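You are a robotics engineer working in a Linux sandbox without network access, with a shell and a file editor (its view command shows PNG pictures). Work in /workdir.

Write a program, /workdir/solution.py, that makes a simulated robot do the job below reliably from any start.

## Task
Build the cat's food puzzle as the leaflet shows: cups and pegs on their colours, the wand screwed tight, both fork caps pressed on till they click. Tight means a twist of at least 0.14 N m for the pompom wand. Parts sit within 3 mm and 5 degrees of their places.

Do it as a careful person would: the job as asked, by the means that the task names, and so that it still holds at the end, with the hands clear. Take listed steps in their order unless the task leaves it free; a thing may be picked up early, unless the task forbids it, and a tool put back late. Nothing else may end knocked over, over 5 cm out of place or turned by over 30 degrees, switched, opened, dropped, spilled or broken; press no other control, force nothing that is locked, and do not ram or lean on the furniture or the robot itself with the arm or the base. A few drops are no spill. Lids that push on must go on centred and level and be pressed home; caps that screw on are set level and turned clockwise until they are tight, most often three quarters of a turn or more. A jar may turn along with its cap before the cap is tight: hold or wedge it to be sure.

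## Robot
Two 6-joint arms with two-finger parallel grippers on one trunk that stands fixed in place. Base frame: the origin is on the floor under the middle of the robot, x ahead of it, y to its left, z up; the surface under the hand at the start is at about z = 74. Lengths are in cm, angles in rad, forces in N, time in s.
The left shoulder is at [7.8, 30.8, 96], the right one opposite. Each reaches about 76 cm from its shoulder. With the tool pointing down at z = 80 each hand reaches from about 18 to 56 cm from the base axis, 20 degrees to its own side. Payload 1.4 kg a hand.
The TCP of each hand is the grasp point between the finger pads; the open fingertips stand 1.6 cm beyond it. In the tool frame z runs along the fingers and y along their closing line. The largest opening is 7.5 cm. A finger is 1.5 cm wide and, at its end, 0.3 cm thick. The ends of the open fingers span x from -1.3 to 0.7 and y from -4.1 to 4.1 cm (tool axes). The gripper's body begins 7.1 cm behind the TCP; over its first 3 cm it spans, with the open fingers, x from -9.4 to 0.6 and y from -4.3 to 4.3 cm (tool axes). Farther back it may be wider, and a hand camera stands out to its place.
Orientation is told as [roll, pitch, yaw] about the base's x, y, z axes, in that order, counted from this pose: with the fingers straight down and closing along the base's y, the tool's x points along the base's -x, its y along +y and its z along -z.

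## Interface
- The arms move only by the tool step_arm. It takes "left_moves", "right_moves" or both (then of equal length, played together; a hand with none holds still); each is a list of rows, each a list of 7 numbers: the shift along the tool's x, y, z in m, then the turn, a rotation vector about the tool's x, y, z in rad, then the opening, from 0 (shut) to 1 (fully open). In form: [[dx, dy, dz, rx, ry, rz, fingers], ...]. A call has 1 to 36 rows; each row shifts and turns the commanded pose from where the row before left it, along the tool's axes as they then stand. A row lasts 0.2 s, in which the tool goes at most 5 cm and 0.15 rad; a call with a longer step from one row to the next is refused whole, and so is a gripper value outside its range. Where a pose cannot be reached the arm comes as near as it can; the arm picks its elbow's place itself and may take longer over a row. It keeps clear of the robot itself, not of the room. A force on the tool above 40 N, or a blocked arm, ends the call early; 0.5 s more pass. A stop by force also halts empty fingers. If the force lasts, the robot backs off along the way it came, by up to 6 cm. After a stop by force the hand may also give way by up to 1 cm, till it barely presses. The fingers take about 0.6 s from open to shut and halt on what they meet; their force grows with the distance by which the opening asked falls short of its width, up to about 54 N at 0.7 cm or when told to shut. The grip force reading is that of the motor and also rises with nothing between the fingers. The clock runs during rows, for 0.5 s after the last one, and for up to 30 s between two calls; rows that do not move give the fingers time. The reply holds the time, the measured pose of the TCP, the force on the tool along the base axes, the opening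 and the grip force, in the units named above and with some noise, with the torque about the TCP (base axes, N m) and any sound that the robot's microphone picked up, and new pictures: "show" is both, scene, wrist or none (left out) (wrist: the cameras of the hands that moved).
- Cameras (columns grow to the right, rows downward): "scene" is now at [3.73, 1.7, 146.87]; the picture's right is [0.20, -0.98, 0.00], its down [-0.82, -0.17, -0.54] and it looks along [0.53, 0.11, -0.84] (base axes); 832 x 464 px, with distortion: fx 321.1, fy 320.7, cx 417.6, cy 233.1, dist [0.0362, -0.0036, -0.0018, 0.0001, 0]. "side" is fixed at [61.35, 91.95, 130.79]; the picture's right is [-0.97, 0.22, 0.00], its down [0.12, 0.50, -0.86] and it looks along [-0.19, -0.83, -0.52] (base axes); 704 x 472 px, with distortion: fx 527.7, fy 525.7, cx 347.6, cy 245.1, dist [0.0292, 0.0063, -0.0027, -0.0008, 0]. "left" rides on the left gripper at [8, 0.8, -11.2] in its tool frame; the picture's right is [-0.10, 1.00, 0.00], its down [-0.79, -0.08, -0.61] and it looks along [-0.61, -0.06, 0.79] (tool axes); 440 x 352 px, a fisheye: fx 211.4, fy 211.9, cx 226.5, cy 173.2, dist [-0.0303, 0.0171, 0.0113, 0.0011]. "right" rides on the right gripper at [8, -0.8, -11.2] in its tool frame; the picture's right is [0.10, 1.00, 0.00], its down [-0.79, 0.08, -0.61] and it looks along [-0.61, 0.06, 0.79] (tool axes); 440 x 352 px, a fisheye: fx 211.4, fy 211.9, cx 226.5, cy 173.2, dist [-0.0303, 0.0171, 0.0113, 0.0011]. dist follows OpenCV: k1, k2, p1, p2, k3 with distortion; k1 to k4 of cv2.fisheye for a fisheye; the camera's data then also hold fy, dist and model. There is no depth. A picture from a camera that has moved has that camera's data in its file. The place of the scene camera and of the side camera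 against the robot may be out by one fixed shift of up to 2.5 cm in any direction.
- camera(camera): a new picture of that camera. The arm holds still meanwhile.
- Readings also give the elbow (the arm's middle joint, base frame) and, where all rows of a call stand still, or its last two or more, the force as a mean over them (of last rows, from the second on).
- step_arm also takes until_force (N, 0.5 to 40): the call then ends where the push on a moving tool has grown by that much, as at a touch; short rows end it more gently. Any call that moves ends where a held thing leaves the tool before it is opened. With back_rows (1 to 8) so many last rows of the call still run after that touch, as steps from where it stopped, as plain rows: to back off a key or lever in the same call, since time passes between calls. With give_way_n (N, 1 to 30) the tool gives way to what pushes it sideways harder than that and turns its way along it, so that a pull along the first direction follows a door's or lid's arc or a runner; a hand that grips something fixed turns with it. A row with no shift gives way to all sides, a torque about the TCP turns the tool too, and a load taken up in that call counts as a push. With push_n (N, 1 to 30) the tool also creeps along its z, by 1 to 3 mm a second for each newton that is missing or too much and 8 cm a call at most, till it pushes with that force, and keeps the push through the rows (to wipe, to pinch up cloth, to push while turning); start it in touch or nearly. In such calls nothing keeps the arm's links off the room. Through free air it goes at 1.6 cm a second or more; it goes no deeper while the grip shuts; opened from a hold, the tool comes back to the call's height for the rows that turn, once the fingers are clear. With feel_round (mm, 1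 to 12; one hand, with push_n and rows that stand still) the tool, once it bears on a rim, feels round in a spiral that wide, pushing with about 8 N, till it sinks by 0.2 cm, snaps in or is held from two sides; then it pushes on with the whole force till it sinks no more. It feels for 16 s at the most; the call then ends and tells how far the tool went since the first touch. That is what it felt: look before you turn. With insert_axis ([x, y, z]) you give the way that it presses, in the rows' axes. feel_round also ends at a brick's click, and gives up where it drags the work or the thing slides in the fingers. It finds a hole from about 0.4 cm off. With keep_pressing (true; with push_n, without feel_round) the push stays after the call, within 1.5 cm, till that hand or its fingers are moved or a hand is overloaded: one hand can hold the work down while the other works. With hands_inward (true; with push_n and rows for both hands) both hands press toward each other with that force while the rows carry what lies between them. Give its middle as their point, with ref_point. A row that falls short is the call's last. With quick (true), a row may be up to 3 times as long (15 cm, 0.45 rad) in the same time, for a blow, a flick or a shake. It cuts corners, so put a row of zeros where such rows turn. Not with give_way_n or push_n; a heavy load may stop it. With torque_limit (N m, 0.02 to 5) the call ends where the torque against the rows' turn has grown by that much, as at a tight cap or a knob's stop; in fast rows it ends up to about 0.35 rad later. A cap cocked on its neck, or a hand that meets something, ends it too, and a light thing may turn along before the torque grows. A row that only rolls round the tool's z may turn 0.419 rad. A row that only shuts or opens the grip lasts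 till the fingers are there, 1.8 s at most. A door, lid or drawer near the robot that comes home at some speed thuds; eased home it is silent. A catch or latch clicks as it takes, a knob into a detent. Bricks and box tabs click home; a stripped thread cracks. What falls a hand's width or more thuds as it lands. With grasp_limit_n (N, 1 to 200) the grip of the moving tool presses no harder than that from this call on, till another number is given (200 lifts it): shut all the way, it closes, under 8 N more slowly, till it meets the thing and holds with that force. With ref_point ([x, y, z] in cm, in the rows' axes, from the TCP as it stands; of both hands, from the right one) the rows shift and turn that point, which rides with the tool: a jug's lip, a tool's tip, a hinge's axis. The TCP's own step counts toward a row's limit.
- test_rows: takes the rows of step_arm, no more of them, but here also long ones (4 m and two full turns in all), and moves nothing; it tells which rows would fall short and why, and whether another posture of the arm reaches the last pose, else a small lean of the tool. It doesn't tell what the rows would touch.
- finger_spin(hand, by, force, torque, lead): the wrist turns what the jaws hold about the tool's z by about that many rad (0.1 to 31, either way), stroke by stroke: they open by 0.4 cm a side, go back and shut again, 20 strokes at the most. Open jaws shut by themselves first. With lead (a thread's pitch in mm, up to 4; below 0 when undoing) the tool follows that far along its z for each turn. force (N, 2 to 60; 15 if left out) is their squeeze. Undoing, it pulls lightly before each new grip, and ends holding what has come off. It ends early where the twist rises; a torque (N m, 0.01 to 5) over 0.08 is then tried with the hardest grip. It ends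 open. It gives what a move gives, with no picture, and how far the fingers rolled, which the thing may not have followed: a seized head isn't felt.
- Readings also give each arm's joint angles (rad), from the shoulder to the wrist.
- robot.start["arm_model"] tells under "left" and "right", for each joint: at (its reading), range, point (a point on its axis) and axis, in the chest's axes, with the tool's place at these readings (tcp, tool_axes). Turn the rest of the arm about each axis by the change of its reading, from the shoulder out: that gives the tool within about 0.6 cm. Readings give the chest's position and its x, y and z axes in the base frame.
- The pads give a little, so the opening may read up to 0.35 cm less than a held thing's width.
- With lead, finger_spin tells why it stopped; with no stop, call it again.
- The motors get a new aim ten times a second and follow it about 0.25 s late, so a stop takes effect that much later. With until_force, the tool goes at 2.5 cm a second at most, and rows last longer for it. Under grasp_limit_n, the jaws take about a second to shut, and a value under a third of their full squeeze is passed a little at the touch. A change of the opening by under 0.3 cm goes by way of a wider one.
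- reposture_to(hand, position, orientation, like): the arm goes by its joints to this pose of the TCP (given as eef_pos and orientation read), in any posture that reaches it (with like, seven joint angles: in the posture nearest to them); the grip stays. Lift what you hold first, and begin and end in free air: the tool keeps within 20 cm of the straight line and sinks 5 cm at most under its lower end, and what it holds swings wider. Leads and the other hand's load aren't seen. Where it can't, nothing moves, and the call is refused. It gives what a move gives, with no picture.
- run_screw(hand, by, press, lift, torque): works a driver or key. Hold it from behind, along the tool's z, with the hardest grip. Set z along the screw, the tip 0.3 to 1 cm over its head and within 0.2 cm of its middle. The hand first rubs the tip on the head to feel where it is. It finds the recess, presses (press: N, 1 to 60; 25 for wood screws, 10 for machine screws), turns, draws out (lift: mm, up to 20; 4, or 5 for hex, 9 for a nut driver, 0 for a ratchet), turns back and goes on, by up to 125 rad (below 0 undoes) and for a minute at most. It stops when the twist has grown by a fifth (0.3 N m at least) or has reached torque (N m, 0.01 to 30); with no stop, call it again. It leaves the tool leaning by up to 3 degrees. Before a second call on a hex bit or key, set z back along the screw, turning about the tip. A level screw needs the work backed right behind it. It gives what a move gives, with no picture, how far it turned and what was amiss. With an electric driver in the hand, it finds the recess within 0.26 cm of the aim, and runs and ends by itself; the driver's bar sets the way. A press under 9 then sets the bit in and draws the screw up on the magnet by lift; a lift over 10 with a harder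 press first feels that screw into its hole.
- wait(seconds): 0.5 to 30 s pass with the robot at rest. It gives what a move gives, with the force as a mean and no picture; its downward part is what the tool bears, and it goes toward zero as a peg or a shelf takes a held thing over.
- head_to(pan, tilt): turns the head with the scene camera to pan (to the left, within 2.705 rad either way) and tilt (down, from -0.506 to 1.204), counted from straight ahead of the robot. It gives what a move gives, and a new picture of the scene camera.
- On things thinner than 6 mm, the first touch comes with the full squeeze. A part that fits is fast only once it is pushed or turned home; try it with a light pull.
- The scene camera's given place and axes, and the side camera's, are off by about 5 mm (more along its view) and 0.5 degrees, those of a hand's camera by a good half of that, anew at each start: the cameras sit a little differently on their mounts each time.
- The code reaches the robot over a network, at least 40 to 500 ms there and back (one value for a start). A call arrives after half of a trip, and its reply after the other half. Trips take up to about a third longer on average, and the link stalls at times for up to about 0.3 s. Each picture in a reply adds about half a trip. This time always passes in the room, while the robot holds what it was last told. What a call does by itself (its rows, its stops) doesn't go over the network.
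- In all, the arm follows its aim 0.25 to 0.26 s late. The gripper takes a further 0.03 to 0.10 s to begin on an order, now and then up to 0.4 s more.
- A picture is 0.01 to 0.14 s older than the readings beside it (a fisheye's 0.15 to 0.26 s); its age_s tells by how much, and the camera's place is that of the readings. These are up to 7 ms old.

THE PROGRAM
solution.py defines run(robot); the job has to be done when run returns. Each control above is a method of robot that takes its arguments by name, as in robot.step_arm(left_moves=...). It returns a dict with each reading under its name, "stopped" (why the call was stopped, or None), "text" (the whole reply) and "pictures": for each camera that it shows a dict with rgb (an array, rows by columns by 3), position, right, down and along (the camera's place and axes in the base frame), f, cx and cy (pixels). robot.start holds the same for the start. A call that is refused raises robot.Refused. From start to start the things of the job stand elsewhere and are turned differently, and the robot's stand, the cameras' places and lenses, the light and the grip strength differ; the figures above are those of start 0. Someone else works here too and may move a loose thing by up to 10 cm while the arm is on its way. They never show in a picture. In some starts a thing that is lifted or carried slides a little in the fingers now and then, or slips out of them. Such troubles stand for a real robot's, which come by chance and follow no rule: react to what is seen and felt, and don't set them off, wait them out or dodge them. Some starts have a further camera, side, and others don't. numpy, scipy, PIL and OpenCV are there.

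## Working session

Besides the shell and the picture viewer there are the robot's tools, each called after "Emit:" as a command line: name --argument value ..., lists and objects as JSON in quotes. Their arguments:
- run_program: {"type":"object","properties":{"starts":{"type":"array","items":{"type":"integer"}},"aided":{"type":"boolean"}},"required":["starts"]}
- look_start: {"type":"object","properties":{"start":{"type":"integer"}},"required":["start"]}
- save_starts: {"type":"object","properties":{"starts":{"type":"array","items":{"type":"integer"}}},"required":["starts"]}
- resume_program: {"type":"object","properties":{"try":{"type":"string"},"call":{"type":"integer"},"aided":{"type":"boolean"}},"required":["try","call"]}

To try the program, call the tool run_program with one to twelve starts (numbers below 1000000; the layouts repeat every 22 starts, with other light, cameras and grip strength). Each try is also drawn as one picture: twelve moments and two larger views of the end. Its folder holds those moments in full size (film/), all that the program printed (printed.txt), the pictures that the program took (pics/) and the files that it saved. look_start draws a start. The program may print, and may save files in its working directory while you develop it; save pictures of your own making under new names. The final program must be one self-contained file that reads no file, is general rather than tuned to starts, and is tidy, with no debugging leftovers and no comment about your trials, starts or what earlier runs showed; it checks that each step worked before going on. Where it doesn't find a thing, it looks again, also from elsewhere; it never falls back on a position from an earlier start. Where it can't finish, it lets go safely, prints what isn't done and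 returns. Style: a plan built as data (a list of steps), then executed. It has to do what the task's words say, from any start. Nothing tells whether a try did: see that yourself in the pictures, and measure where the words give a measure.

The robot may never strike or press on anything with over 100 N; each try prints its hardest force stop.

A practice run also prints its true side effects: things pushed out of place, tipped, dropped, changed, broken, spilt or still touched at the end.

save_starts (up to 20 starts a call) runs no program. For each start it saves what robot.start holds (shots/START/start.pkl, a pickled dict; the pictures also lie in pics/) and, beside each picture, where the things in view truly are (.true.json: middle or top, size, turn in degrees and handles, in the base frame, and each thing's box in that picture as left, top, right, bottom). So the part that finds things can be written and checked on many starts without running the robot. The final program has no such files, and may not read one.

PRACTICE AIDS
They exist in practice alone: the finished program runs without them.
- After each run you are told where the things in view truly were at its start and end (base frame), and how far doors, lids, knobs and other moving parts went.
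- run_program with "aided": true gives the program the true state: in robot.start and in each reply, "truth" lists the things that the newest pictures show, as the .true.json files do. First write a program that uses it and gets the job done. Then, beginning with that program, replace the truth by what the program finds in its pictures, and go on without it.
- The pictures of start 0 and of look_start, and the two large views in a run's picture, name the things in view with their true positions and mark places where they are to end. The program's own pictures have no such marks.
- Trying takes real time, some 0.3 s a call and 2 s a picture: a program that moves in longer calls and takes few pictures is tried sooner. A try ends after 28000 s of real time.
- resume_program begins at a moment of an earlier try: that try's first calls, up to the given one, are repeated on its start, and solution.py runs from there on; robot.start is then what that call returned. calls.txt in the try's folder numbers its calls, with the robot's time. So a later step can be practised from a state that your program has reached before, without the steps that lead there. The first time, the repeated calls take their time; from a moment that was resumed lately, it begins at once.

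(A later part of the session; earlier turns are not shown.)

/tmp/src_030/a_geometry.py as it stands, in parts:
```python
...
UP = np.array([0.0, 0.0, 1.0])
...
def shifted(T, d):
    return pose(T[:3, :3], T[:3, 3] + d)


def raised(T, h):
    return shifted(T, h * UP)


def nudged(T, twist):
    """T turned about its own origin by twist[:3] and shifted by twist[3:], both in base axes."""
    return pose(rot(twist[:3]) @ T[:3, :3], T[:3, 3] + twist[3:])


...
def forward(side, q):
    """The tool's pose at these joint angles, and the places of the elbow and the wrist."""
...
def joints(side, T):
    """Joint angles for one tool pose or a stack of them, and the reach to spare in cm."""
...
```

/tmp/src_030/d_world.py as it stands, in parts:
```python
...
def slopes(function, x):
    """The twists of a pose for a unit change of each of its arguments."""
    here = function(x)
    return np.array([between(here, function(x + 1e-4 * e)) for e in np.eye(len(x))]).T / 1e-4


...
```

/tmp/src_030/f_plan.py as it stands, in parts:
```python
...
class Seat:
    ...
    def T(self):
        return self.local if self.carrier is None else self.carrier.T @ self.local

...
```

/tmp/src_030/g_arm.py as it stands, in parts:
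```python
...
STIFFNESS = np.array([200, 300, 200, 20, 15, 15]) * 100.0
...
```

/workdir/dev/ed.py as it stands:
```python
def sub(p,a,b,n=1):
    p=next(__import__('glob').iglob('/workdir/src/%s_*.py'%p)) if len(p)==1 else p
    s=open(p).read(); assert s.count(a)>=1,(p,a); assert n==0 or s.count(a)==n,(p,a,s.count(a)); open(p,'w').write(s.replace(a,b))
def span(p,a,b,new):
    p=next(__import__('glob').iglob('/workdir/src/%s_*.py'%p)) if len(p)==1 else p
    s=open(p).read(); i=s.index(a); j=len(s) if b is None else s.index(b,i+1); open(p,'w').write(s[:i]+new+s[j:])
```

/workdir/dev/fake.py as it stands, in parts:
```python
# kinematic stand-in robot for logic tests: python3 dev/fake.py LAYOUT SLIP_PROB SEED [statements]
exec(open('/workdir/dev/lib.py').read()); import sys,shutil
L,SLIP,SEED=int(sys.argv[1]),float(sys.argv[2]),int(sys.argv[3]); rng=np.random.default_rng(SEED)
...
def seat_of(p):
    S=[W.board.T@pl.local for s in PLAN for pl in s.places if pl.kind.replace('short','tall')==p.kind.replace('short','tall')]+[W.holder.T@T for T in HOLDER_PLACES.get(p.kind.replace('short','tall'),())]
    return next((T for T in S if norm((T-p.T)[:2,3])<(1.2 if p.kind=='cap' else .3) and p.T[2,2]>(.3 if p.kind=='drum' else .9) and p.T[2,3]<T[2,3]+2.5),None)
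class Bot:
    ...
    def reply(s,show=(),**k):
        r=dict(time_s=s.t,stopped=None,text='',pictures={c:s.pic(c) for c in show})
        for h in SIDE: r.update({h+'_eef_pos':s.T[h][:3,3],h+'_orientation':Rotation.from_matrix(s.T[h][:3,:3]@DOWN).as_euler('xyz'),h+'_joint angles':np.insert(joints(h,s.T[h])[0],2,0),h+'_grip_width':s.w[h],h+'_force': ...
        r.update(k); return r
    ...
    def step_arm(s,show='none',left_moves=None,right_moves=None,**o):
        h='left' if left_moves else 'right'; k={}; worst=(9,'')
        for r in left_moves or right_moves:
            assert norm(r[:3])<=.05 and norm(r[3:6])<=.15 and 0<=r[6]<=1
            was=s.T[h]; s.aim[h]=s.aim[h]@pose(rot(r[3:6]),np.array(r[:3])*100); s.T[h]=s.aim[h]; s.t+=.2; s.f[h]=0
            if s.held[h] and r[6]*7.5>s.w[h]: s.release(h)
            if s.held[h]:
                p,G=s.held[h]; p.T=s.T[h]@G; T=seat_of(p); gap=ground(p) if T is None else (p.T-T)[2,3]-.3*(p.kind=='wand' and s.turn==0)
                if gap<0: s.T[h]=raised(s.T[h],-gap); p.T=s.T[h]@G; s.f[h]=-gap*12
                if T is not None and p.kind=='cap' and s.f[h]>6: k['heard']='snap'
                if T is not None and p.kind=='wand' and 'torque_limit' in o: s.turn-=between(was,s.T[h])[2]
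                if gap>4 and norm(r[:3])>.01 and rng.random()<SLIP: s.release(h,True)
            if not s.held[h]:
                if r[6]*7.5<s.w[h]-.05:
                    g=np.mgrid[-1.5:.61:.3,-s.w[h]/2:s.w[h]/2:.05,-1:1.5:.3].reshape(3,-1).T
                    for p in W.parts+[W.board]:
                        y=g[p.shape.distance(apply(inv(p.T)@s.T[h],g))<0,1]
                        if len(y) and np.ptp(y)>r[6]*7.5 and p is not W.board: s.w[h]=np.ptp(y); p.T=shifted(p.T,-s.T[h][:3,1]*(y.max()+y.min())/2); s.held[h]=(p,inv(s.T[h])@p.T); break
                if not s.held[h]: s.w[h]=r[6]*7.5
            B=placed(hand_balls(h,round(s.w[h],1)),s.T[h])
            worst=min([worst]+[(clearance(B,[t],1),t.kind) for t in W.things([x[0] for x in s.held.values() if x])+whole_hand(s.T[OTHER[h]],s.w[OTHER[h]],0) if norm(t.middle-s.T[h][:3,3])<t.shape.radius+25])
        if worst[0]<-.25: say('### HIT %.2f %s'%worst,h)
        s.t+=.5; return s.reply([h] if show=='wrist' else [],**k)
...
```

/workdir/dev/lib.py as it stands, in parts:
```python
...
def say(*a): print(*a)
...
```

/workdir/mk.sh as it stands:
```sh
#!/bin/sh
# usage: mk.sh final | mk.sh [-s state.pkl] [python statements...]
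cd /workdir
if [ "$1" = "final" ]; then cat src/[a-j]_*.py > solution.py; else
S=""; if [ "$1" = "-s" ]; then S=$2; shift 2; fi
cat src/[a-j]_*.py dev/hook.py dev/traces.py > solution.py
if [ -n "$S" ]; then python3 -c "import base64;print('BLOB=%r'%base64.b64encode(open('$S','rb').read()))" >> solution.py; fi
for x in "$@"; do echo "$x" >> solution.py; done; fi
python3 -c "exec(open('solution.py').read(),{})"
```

```bash
cd /workdir && cp lg lf && sed -i 's#runs/0$1_#runs/$1_#' lf && W=150 ./lf f 4 0 9999 'look good|bear|dn |spot|hover|reach_in|off_seat|look_at_load|find_standing' | tail -n 45; echo; W=150 ./lf f 13 0 9999 'look good|bear|dn |spot|hover|reach_in|off_seat|look_at_load|find_standing' | tail -n 45
```

```text
 733 = look r good 337 bias [-0.0 0.0 0.0]d [0.0 -0.0 -0.1]mm
 734 = look l good 447 bias [0.0 -0.0 -0.0]d [-0.1 -0.0 0.0]mm
 737 = sink_straight True [-0.0 0.0 -0.0]d [-0.0 -0.0 3.5]mm
 740 = look r good 343 bias [-0.0 0.0 0.0]d [0.0 -0.0 -0.1]mm
 741 = look l good 529 bias [0.0 0.0 0.0]d [0.0 -0.1 0.1]mm
 743 recover !!!! Trouble: the wand does not go into its place
 743 print trouble: the wand does not go into its place
 743 set_down tilt 56 view 0.99 0.08 room 7.5 gap 2.5
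 744 = ask_to_watch NONE
 745 = look l good 15 bias [-0.0 -0.0 -0.0]d [0.1 -0.1 0.1]mm
 748 let_go 
 750 mv lag [-0. 0. -0.] F [0 0 0] Tq [0 0 0.0] w 3.6 0 
 751 = look l good 27 bias [-0.0 0.0 -0.0]d [0.0 -0.0 -0.0]mm
 751 = still_there True 0.95 off [-0.4 2.2 -1.0]d [0.5 0.1 -0.5]mm
 754 = find_missing 
 754 = next_carry fork wand at (43.6 38.7 74.0 y60 l0) left g8 t60 w2.7 -> board(1.6 0.2 2.4 y0 l0) (0s cpu; total cpu 522 wall 541)
 754 pick wand
 755 = look l good 6 bias [0.0 0.0 -0.1]d [-0.1 -0.3 -0.2]mm
 758 = look l good 13 bias [0.0 0.0 0.0]d [-0.0 0.0 -0.0]mm
 760 mv lag [0. 0. -0.] F [0 0 0] Tq [0 0 0.0] w 2.5500000000000003 0 
 761 picked lag [0. -0. -0.] F [0 0 0] Tq [0 0 0.0] w 2.5500000000000003 0 
 761 screw_on 
 761 press_in tilt 60 view 0.83 -0.55 room 11.8 gap 2.5
 761 sink_straight 
 764 = ask_to_watch far 21 along 0.62 cpu 1.4
 764 = look r good 394 bias [-0.0 0.0 -0.0]d [0.1 -0.1 -0.0]mm
 765 = look l good 291 bias [0.0 -0.0 -0.0]d [-0.0 -0.0 0.0]mm
 767 = look r good 402 bias [-0.0 0.0 -0.0]d [0.0 -0.1 -0.0]mm
 768 = look l good 428 bias [0.0 -0.0 -0.0]d [0.0 0.0 0.0]mm
 771 = sink_straight True [-0.0 -0.0 0.0]d [0.0 -0.0 3.5]mm
 774 = look r good 395 bias [-0.0 -0.0 -0.0]d [0.0 -0.0 -0.0]mm
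 775 = look l good 495 bias [0.0 -0.0 0.0]d [-0.1 0.0 0.0]mm
 777 sink_straight 
 779 = ask_to_watch far 21 along 0.62 cpu 0.4
 780 = look r good 396 bias [-0.0 0.0 -0.0]d [0.0 -0.0 -0.0]mm
 781 = look l good 279 bias [0.0 -0.0 -0.0]d [-0.0 -0.0 -0.0]mm
 783 = look r good 401 bias [-0.0 0.0 -0.0]d [0.0 -0.1 -0.0]mm
 784 = look l good 425 bias [0.0 -0.0 -0.0]d [-0.0 -0.0 -0.0]mm
 787 = sink_straight True [0.0 -0.0 -0.0]d [0.0 -0.0 3.6]mm
 790 = look r good 396 bias [-0.0 0.0 -0.0]d [0.0 -0.0 -0.0]mm
 791 = look l good 489 bias [0.0 -0.0 0.0]d [-0.0 -0.0 0.0]mm
 793 feel_in 
 795 = ask_to_watch far 21 along 0.62 cpu 0.5
 796 = look r good 396 bias [-0.0 0.0 -0.0]d [0.0 -0.0 -0.0]mm
 797 = look l good 281 bias [0.0 -0.0 -0.0]d [-0.0 0.0 -0.0]mm

 700 = find_missing 
 700 = next_carry fork fork at (27.1 -15.0 74.0 y30 l0) right g12 t15 w3.6 -> board(-2.6 5.0 1.2 y0 l0) (0s cpu; total cpu 490 wall 510)
 700 pick fork
 701 = look r good 150 bias [0.0 0.0 0.0]d [-0.2 0.1 -0.1]mm
 704 = look r good 176 bias [0.0 0.0 -0.0]d [-0.2 0.1 -0.1]mm
 705 mv lag [0. 0. 0.] F [0 0 0] Tq [0 0 np.float64(0.3)] w 3.5999999999999996 0 
 706 picked lag [0. 0. -0.] F [0 0 0] Tq [0 0 np.float64(0.3)] w 3.5999999999999996 0 
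 706 press_in tilt 15 view -0.38 -0.06 room 9.4 gap 2.5
 706 sink_straight 
 709 = ask_to_watch far 27 along 0.82 cpu 1.3
 709 = look l good 369 bias [0.0 0.0 0.0]d [-0.1 0.2 0.1]mm
 710 = look r good 540 bias [0.0 -0.0 0.0]d [0.0 0.0 0.0]mm
 712 = look l good 349 bias [0.0 0.0 -0.0]d [-0.0 0.1 0.1]mm
 713 = look r good 447 bias [0.0 0.0 -0.0]d [0.0 0.0 0.0]mm
 717 = sink_straight True [0.0 -0.0 -0.0]d [0.0 0.0 7.6]mm
 719 = look l good 358 bias [0.0 0.0 0.0]d [-0.0 0.1 0.0]mm
 720 = look r good 449 bias [-0.0 0.0 0.0]d [0.1 -0.0 0.1]mm
 722 sink_straight 
 723 = ask_to_watch far 27 along 0.82 cpu 0.4
 724 = look l good 367 bias [-0.0 0.0 0.0]d [-0.0 0.1 0.0]mm
 725 = look r good 534 bias [-0.0 -0.0 0.0]d [0.0 -0.0 0.1]mm
 727 = look l good 348 bias [0.0 0.0 0.0]d [-0.0 0.1 0.1]mm
 728 = look r good 438 bias [-0.0 -0.0 0.0]d [-0.0 -0.0 0.0]mm
 732 = sink_straight True [0.0 -0.0 0.0]d [0.0 0.0 7.6]mm
 734 = look l good 358 bias [-0.0 0.0 0.0]d [-0.0 0.1 0.0]mm
 735 = look r good 441 bias [0.0 -0.0 0.0]d [0.0 -0.1 0.0]mm
 737 hook_in pull [-1. 1.]
 738 = ask_to_watch far 27 along 0.88 cpu 0.4
 739 = look l good 368 bias [0.0 0.0 0.0]d [-0.0 0.1 0.0]mm
 740 = look r good 521 bias [0.0 0.0 -0.0]d [0.0 -0.1 0.0]mm
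 742 = look l good 351 bias [0.0 0.0 -0.0]d [-0.0 0.1 0.1]mm
 743 = look r good 506 bias [0.0 0.0 -0.0]d [-0.0 -0.1 0.1]mm
 751 = look l good 369 bias [0.0 -0.0 -0.0]d [-0.1 0.0 0.1]mm
 752 = look r good 376 bias [-0.0 0.0 -0.0]d [0.0 -0.0 0.2]mm
 754 hook_in pull [-1. -1.]
 759 = ask_to_watch far 27 along 0.85 cpu 8.0
 759 = look l good 535 bias [-0.0 0.0 -0.0]d [-0.1 -0.0 -0.0]mm
 760 = look r good 563 bias [0.0 -0.0 -0.0]d [0.0 -0.0 -0.0]mm
 762 = look l good 493 bias [-0.0 0.0 0.0]d [-0.1 -0.0 -0.0]mm
 763 = look r good 520 bias [0.0 0.0 -0.0]d [0.0 -0.1 -0.0]mm
 771 = look l good 543 bias [-0.0 0.0 -0.0]d [-0.1 -0.0 0.0]mm
 772 = look r good 302 bias [0.0 0.1 -0.0]d [0.2 0.0 -0.1]mm
 774 hook_in pull [1. 1.]
 780 = ask_to_watch far 26 along 0.84 cpu 1.3
 780 = look l good 477 bias [0.0 -0.0 -0.0]d [-0.1 0.0 0.1]mm
```

```bash
cd /workdir && W=150 ./lf f 4 764 777 'look good|= look [lr]' | tail -n 14; W=150 ./lf f 4 0 60 '= look [lr]|dn |look_at_load|find_standing' | head -40
```

```text
 764 = ask_to_watch far 21 along 0.62 cpu 1.4
 765 = look_at_load 117/123 123/125 moved [0.7 0.9 0.9]d [-1.1 0.8 0.4]mm
 768 = look_at_load 127/134 118/120 moved [-0.0 -0.0 0.0]d [-0.0 -0.0 0.0]mm
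 768 = hover miss [-0.0 -0.0 0.0]d [0.0 -0.0 0.0]mm
 769 dn [-0.0 -0.0 0.0]d [0.0 -0.0 8.5]mm lag [0. -0. 0.] F [0 0 0] Tq [0 0 0.0] w 2.5500000000000003 0 
 770 dn [-0.0 -0.0 0.0]d [0.0 -0.0 6.0]mm lag [0. -0. 0.] F [0 0 0] Tq [0 0 0.0] w 2.5500000000000003 0 
 771 dn [-0.0 -0.0 0.0]d [0.0 -0.0 3.5]mm lag [0. -0. -0.] F [0 0 0] Tq [0 0 0.0] w 2.5500000000000003 0 
 771 = sink_straight True [-0.0 -0.0 0.0]d [0.0 -0.0 3.5]mm
 772 bear [0.8 1.6 0.0]d [-8.2 4.2 0.5]mm lag [0. -0. -7.88] F [0 0 np.float64(9.45990133570723)] Tq [0 0 0.0] w 2.5500000000000003 0 
 773 bear [0.8 1.6 0.0]d [-16.4 8.4 0.5]mm lag [0. -0. -10.79] F [0 0 np.float64(12.953521622284995)] Tq [0 0 0.0] w 2.5500000000000003 0 
 775 = look_at_load 127/136 111/114 moved [-0.0 -0.0 -0.2]d [0.0 -0.1 -0.0]mm
 775 = off_seat [0.8 1.6 -0.1]d [-16.4 8.3 0.5]mm
 777 sink_straight 
 0 = best_drag right [0.0 0.0 -16.1]d [-50.0 -19.9 0.0]mm
 3 = find_base board 0.94 (40.6 -1.0 74.0 y-14 l0)
 3 = find_base holder 0.84 (48.3 -32.8 74.0 y-65 l0)
 18 search short peg
 18 examine [59.9 -25.6 75.2]
 21 = find_fallen cpu 5
 21 = examine 0.96 (62.0 -23.6 74.8 y121 l90)
 21 = search (62.0 -23.6 74.8 y121 l90)
 21 = find_missing 
 21 carry_out ======== wand
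 21 = next_carry fork wand at (55.1 -37.3 74.4 y-66 l0) right g2 t20 w2.7 -> board(1.6 0.2 2.4 y0 l0) (0s cpu; total cpu 62 wall 63)
 21 pick wand
 22 = spot 0.90 moved [0.0 0.0 0.0]d [-0.0 0.0 -0.0]mm
 24 = reach_in miss [0.0 0.0 -0.0]d [-0.0 0.0 -0.0]mm
 26 mv lag [0. -0. -0.] F [0 0 0] Tq [0 0 0.0] w 2.6 0 
 27 picked lag [0. -0. -0.] F [0 0 0] Tq [0 0 0.0] w 2.6 0 
 27 screw_on 
 27 press_in tilt 20 view 0.50 0.68 room 8.4 gap 2.5
 27 sink_straight 
 30 = ask_to_watch far 29 along 0.66 cpu 1.5
 34 = hover miss [-0.0 -0.0 -0.1]d [0.0 -0.1 0.2]mm
 37 = sink_straight True [-0.0 -0.0 -0.0]d [0.0 -0.0 3.7]mm
 38 bear [-0.6 0.4 0.0]d [-2.5 -3.2 0.4]mm lag [0. 0. -2.62] F [0 0 np.float64(3.1403522962649504)] Tq [0 0 0.0] w 2.6 0 
 39 bear [-0.6 0.4 0.0]d [-4.9 -6.3 0.4]mm lag [0. 0. -5.83] F [0 0 np.float64(6.99570354955938)] Tq [0 0 0.0] w 2.6 0 
 41 = off_seat [-0.6 0.5 0.3]d [-4.9 -6.3 0.1]mm
 43 sink_straight 
 44 = ask_to_watch far 29 along 0.66 cpu 0.3
 49 = hover miss [-0.0 -0.1 0.0]d [0.1 -0.1 0.2]mm
 52 = sink_straight True [0.0 -0.0 0.0]d [0.0 -0.0 3.7]mm
 53 bear [-0.6 0.4 0.0]d [-2.5 -3.2 0.3]mm lag [0. 0. -2.54] F [0 0 np.float64(3.050830045267844)] Tq [0 0 0.0] w 2.6 0 
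 54 bear [-0.6 0.4 0.0]d [-4.9 -6.3 0.3]mm lag [0. 0. -5.83] F [0 0 np.float64(6.994996188668836)] Tq [0 0 0.0] w 2.6 0 
 56 = off_seat [-0.6 0.5 -0.1]d [-4.9 -6.3 0.1]mm
 58 feel_in 
 59 = ask_to_watch far 29 along 0.66 cpu 0.4
```

```bash
cd /workdir && python3 - <<'EOF'
import sys; sys.path.insert(0,'/workdir/dev')
from ed import *
f='/workdir/dev/fake.py'
sub(f,"if gap<0: s.T[h]=raised(s.T[h],-gap); p.T=s.T[h]@G; s.f[h]=-gap*12","""if gap<0:
                    Jq=slopes(lambda q:forward(h,q)[0],joints(h,s.T[h])[0]); lev=(p.T-s.T[h])[:3,3]; give=Jq@(Jq.T@np.r_[np.cross(lev,UP),UP]/STIFFNESS)
                    s.f[h]=float(-gap/(give[5]+np.cross(give[:3],lev)[2])); s.T[h]=nudged(s.T[h],give*s.f[h]); p.T=s.T[h]@G""")
sub(f,".3*(s.turn>6)","float(.3*(s.turn>4))")
EOF
cat > lf <<'EOF'
#!/bin/sh
# lf dir from to [exclude]: short log
awk -v a=$2 -v b=$3 '$1+0>=a && $1+0<=b && $2~/s$/' /workdir/runs/$1/say.txt | grep -Ev "${4:-zzzz}" | sed -E 's/ +[0-9]+s +/ /; s/  +/ /g; s/\[ /[/g; s/, / /g; s/\([0-9]+s cpu;.*//' | cut -c1-${W:-150}
EOF
cat > sk <<'EOF'
#!/bin/sh
# sk dir [from to]: skeleton log
/workdir/lf $1 ${2:-0} ${3:-99999} | grep -E 'next_carry|!!!!|###|REFUSED|END|examine|hand_over|shed|drag_board|Traceback|Error|print|inspect|~' | grep -v 'print trouble' 
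EOF
chmod +x sk lf; (timeout 570 python3 dev/fake.py 4 0 1 > /tmp/fa 2>&1 & timeout 570 python3 dev/fake.py 13 0.02 1 > /tmp/fb 2>&1; wait); tail -n 5 /tmp/fa /tmp/fb; ./sk f_start4 | tail -n 40;  ./sk f_start13 | tail -n 40
```

```text
==> /tmp/fa <==

==> /tmp/fb <==
 18 examine [59.9 -25.6 75.2]
 21 = examine 0.96 (62.0 -23.6 74.8 y121 l90)
 21 = next_carry fork wand at (55.1 -37.3 74.4 y-66 l0) right g2 t20 w2.7 -> board(1.6 0.2 2.4 y0 l0) 
 59 = next_carry fork fork at (45.1 -38.0 74.4 y-65 l0) right g3 t10 w1.0 -> board(-2.6 5.0 1.2 y0 l0) 
 168 recover !!!! Trouble: the fork does not go into its place
 254 recover !!!! Trouble: the fork does not go into its place
 338 recover !!!! Trouble: the fork does not go into its place
 357 = next_carry fork fork at (30.3 -17.9 74.0 y-60 l0) left g17 t37 w3.6 -> board(-2.6 5.0 1.2 y0 l0) 
 445 recover !!!! Trouble: the fork does not go into its place
 527 recover !!!! Trouble: the fork does not go into its place
 609 recover !!!! Trouble: the fork does not go into its place
 621 = next_carry fork fork at (36.3 51.2 74.0 y30 l0) left g18 t44 w3.6 -> board(-2.6 5.0 1.2 y0 l0) 
 707 recover !!!! Trouble: the fork does not go into its place
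 18 = next_carry fork wand at (57.9 -46.1 74.4 y-87 l0) right g3 t30 w2.7 -> board(1.6 0.2 2.4 y0 l0) 
 57 = next_carry fork fork at (48.4 -43.1 74.4 y-87 l0) right g13 t0 w3.6 -> board(-2.6 5.0 1.2 y0 l0) 
 63 ### FELL fork (44.2 -10.4 76.9 y165 l90)
 64 recover !!!! Trouble: the fork slipped out of the fingers
 66 examine [41.22 -9.04 77.6 ]
 70 = examine 0.95 (44.2 -10.4 76.9 y37 l90)
 70 = next_carry fork fork at (48.6 -48.1 74.4 y-87 l0) right g14 t10 w3.6 -> board(-2.6 5.0 1.2 y0 l0) 
 77 ### FELL fork (41.1 -28.3 83.0 y29 l180)
 78 recover !!!! Trouble: the fork slipped out of the fingers
 80 examine [42.82 -29.69 76.8 ]
 80 ### HIT -0.59 fork right
 82 = examine 0.66 (45.5 -28.7 75.9 y34 l83)
 82 = next_carry fork fork at (45.5 -28.7 75.9 y34 l83) right g10 t60 w1.0 -> board(-2.6 5.0 1.2 y0 l0) 
 84 recover !!!! Trouble: the fork is not where it was
 87 examine [42.82 -29.69 76.8 ]
 89 = examine 0.91 (41.1 -28.3 83.0 y-151 l180)
 89 = next_carry fork fork at (44.2 -10.4 76.9 y37 l90) right g16 t45 w3.6 -> board(-2.6 5.0 1.2 y0 l0) 
 184 recover !!!! Trouble: the fork does not go into its place
 257 ### FELL fork (32.7 -1.5 76.9 y-29 l90)
 258 recover !!!! Trouble: the fork slipped out of the fingers
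 260 examine [35.42 -3.24 77.6 ]
 264 = examine 0.96 (32.7 -1.5 76.9 y-16 l90)
 264 = next_carry fork fork at (32.7 -1.5 76.9 y-16 l90) right g19 t52 w3.6 -> holder(3.5 -5.0 0.4 y0 l0) 
 272 ### FELL fork (40.4 -16.0 76.9 y4 l90)
 274 recover !!!! Trouble: the fork slipped out of the fingers
 276 examine [38.9 -19. 75.2]
 278 = examine 0.97 (40.3 -16.0 76.9 y143 l90)
 278 = next_carry fork fork at (40.3 -16.0 76.9 y143 l90) right g11 t30 w3.6 -> board(-2.6 5.0 1.2 y0 l0) 
 377 recover !!!! Trouble: the fork does not go into its place
 466 recover !!!! Trouble: the fork does not go into its place
 556 recover !!!! Trouble: the fork does not go into its place
 572 = next_carry fork fork at (26.8 -14.9 74.0 y-30 l0) right g13 t0 w3.6 -> board(-2.6 5.0 1.2 y0 l0) 
 665 recover !!!! Trouble: the fork does not go into its place
```

```bash
cd /workdir && python3 - <<'EOF'
import sys; sys.path.insert(0,'/workdir/dev')
from ed import *
f='/workdir/dev/fake.py'
sub(f,"p,G=s.held[h]; p.T=s.T[h]@G; T=seat_of(p); gap","p,G=s.held[h]; T=seat_of(p); T=T if T is not None and (p.T-T)[2,3]<1.15 else None; p.T=s.T[h]@G; T=seat_of(p) if T is None else T; gap")
sub(f,"                if T is not None and p.kind=='cap'","""                if T is not None and (p.T-T)[2,3]<(.5 if p.kind in('cap','wand','lid') else 1): s.T[h]=shifted(s.T[h],(T-p.T)[:3,3]*(1,1,0)); p.T=s.T[h]@G
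                if T is not None and p.kind=='cap'""")
EOF
(timeout 1500 python3 dev/fake.py 4 0 1 > /tmp/fa 2>&1 & timeout 1500 python3 dev/fake.py 13 0.01 2 > /tmp/fb 2>&1 &) ; sleep 240;  ./sk f_start4 | tail -n 40;  ./sk f_start13 | tail -n 40
```

```text
 18 examine [59.9 -25.6 75.2]
 21 = examine 0.96 (62.0 -23.6 74.8 y121 l90)
 21 = next_carry fork wand at (55.1 -37.3 74.4 y-66 l0) right g2 t20 w2.7 -> board(1.6 0.2 2.4 y0 l0) 
 58 = next_carry fork fork at (45.1 -38.0 74.4 y-65 l0) right g3 t10 w1.0 -> board(-2.6 5.0 1.2 y0 l0) 
 84 = next_carry fork fork at (47.1 -42.6 74.4 y-66 l0) right g13 t0 w3.6 -> board(-13.6 5.0 1.2 y0 l0) 
 113 = next_carry purple drum at (67.9 34.6 76.1 y147 l0) left g31 t41 w4.5 -> board(-8.1 5.0 7.2 y0 l0) 
 159 = next_carry black cap at (58.4 47.0 74.0 y-2 l0) left g4 t20 w4.2 -> board(-13.6 5.0 7.8 y0 l0) 
 178 ### HIT -0.25 drum left
 185 = next_carry black cap at (54.7 53.0 74.0 y121 l0) left g15 t20 w1.6 -> table(48.0 42.0 74.0 y60 l0) 
 202 = next_carry black cap at (48.3 42.0 74.0 y60 l0) left g5 t30 w4.2 -> board(-2.6 5.0 7.8 y0 l0) 
 226 = next_carry green short peg at (72.2 -41.4 74.0 y-2 l0) right g8 t50 w1.6 -> board(7.0 3.6 1.2 y0 l0) 
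 18 = next_carry fork wand at (57.9 -46.1 74.4 y-87 l0) right g3 t30 w2.7 -> board(1.6 0.2 2.4 y0 l0) 
 56 = next_carry fork fork at (48.4 -43.1 74.4 y-87 l0) right g13 t0 w3.6 -> board(-2.6 5.0 1.2 y0 l0) 
 82 = next_carry fork fork at (48.6 -48.1 74.4 y-87 l0) right g3 t10 w1.0 -> board(-13.6 5.0 1.2 y0 l0) 
 108 = next_carry purple drum at (65.6 27.5 76.1 y150 l0) left g10 t30 w4.9 -> board(-8.1 5.0 7.2 y0 l0) 
 133 = next_carry black cap at (50.0 30.9 74.0 y97 l0) left g7 t44 w4.2 -> board(-13.6 5.0 7.8 y0 l0) 
 139 ### FELL cap (53.6 18.9 74.8 y-74 l90)
 140 recover !!!! Trouble: the cap slipped out of the fingers
 143 examine [52.7 18.5 75.2]
 145 = examine 0.96 (52.2 18.4 74.8 y41 l90)
 145 = next_carry black cap at (50.0 37.5 74.0 y79 l0) left g7 t44 w4.2 -> board(-13.6 5.0 7.8 y0 l0) 
 167 = next_carry black cap at (52.2 18.4 74.8 y41 l90) left g16 t90 w1.6 HANDED -> board(-2.6 5.0 7.8 y0 l0) 
 173 hand_over left
 197 ### FELL cap (34.9 -5.9 76.4 y86 l0)
 199 recover !!!! Trouble: the cap slipped out of the fingers
 202 examine [33.68 -5.85 77.6 ]
 206 = examine 0.96 (34.9 -5.9 76.4 y-94 l0)
 206 = next_carry black cap at (34.9 -5.9 76.4 y-94 l0) left g23 t50 w1.6 -> table(27.0 -24.0 74.0 y30 l0) 
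 211 ### HIT -0.37 cap left
 214 ### FELL fork (34.3 -6.6 76.9 y84 l90)
 215 recover !!!! Trouble: the cap slipped out of the fingers
 217 examine [34.84 -5.85 77.6 ]
```

```bash
cd /workdir && ./mk.sh 'CAP=3000'; cat /tmp/fa /tmp/fb
```

```text
(no output)
```

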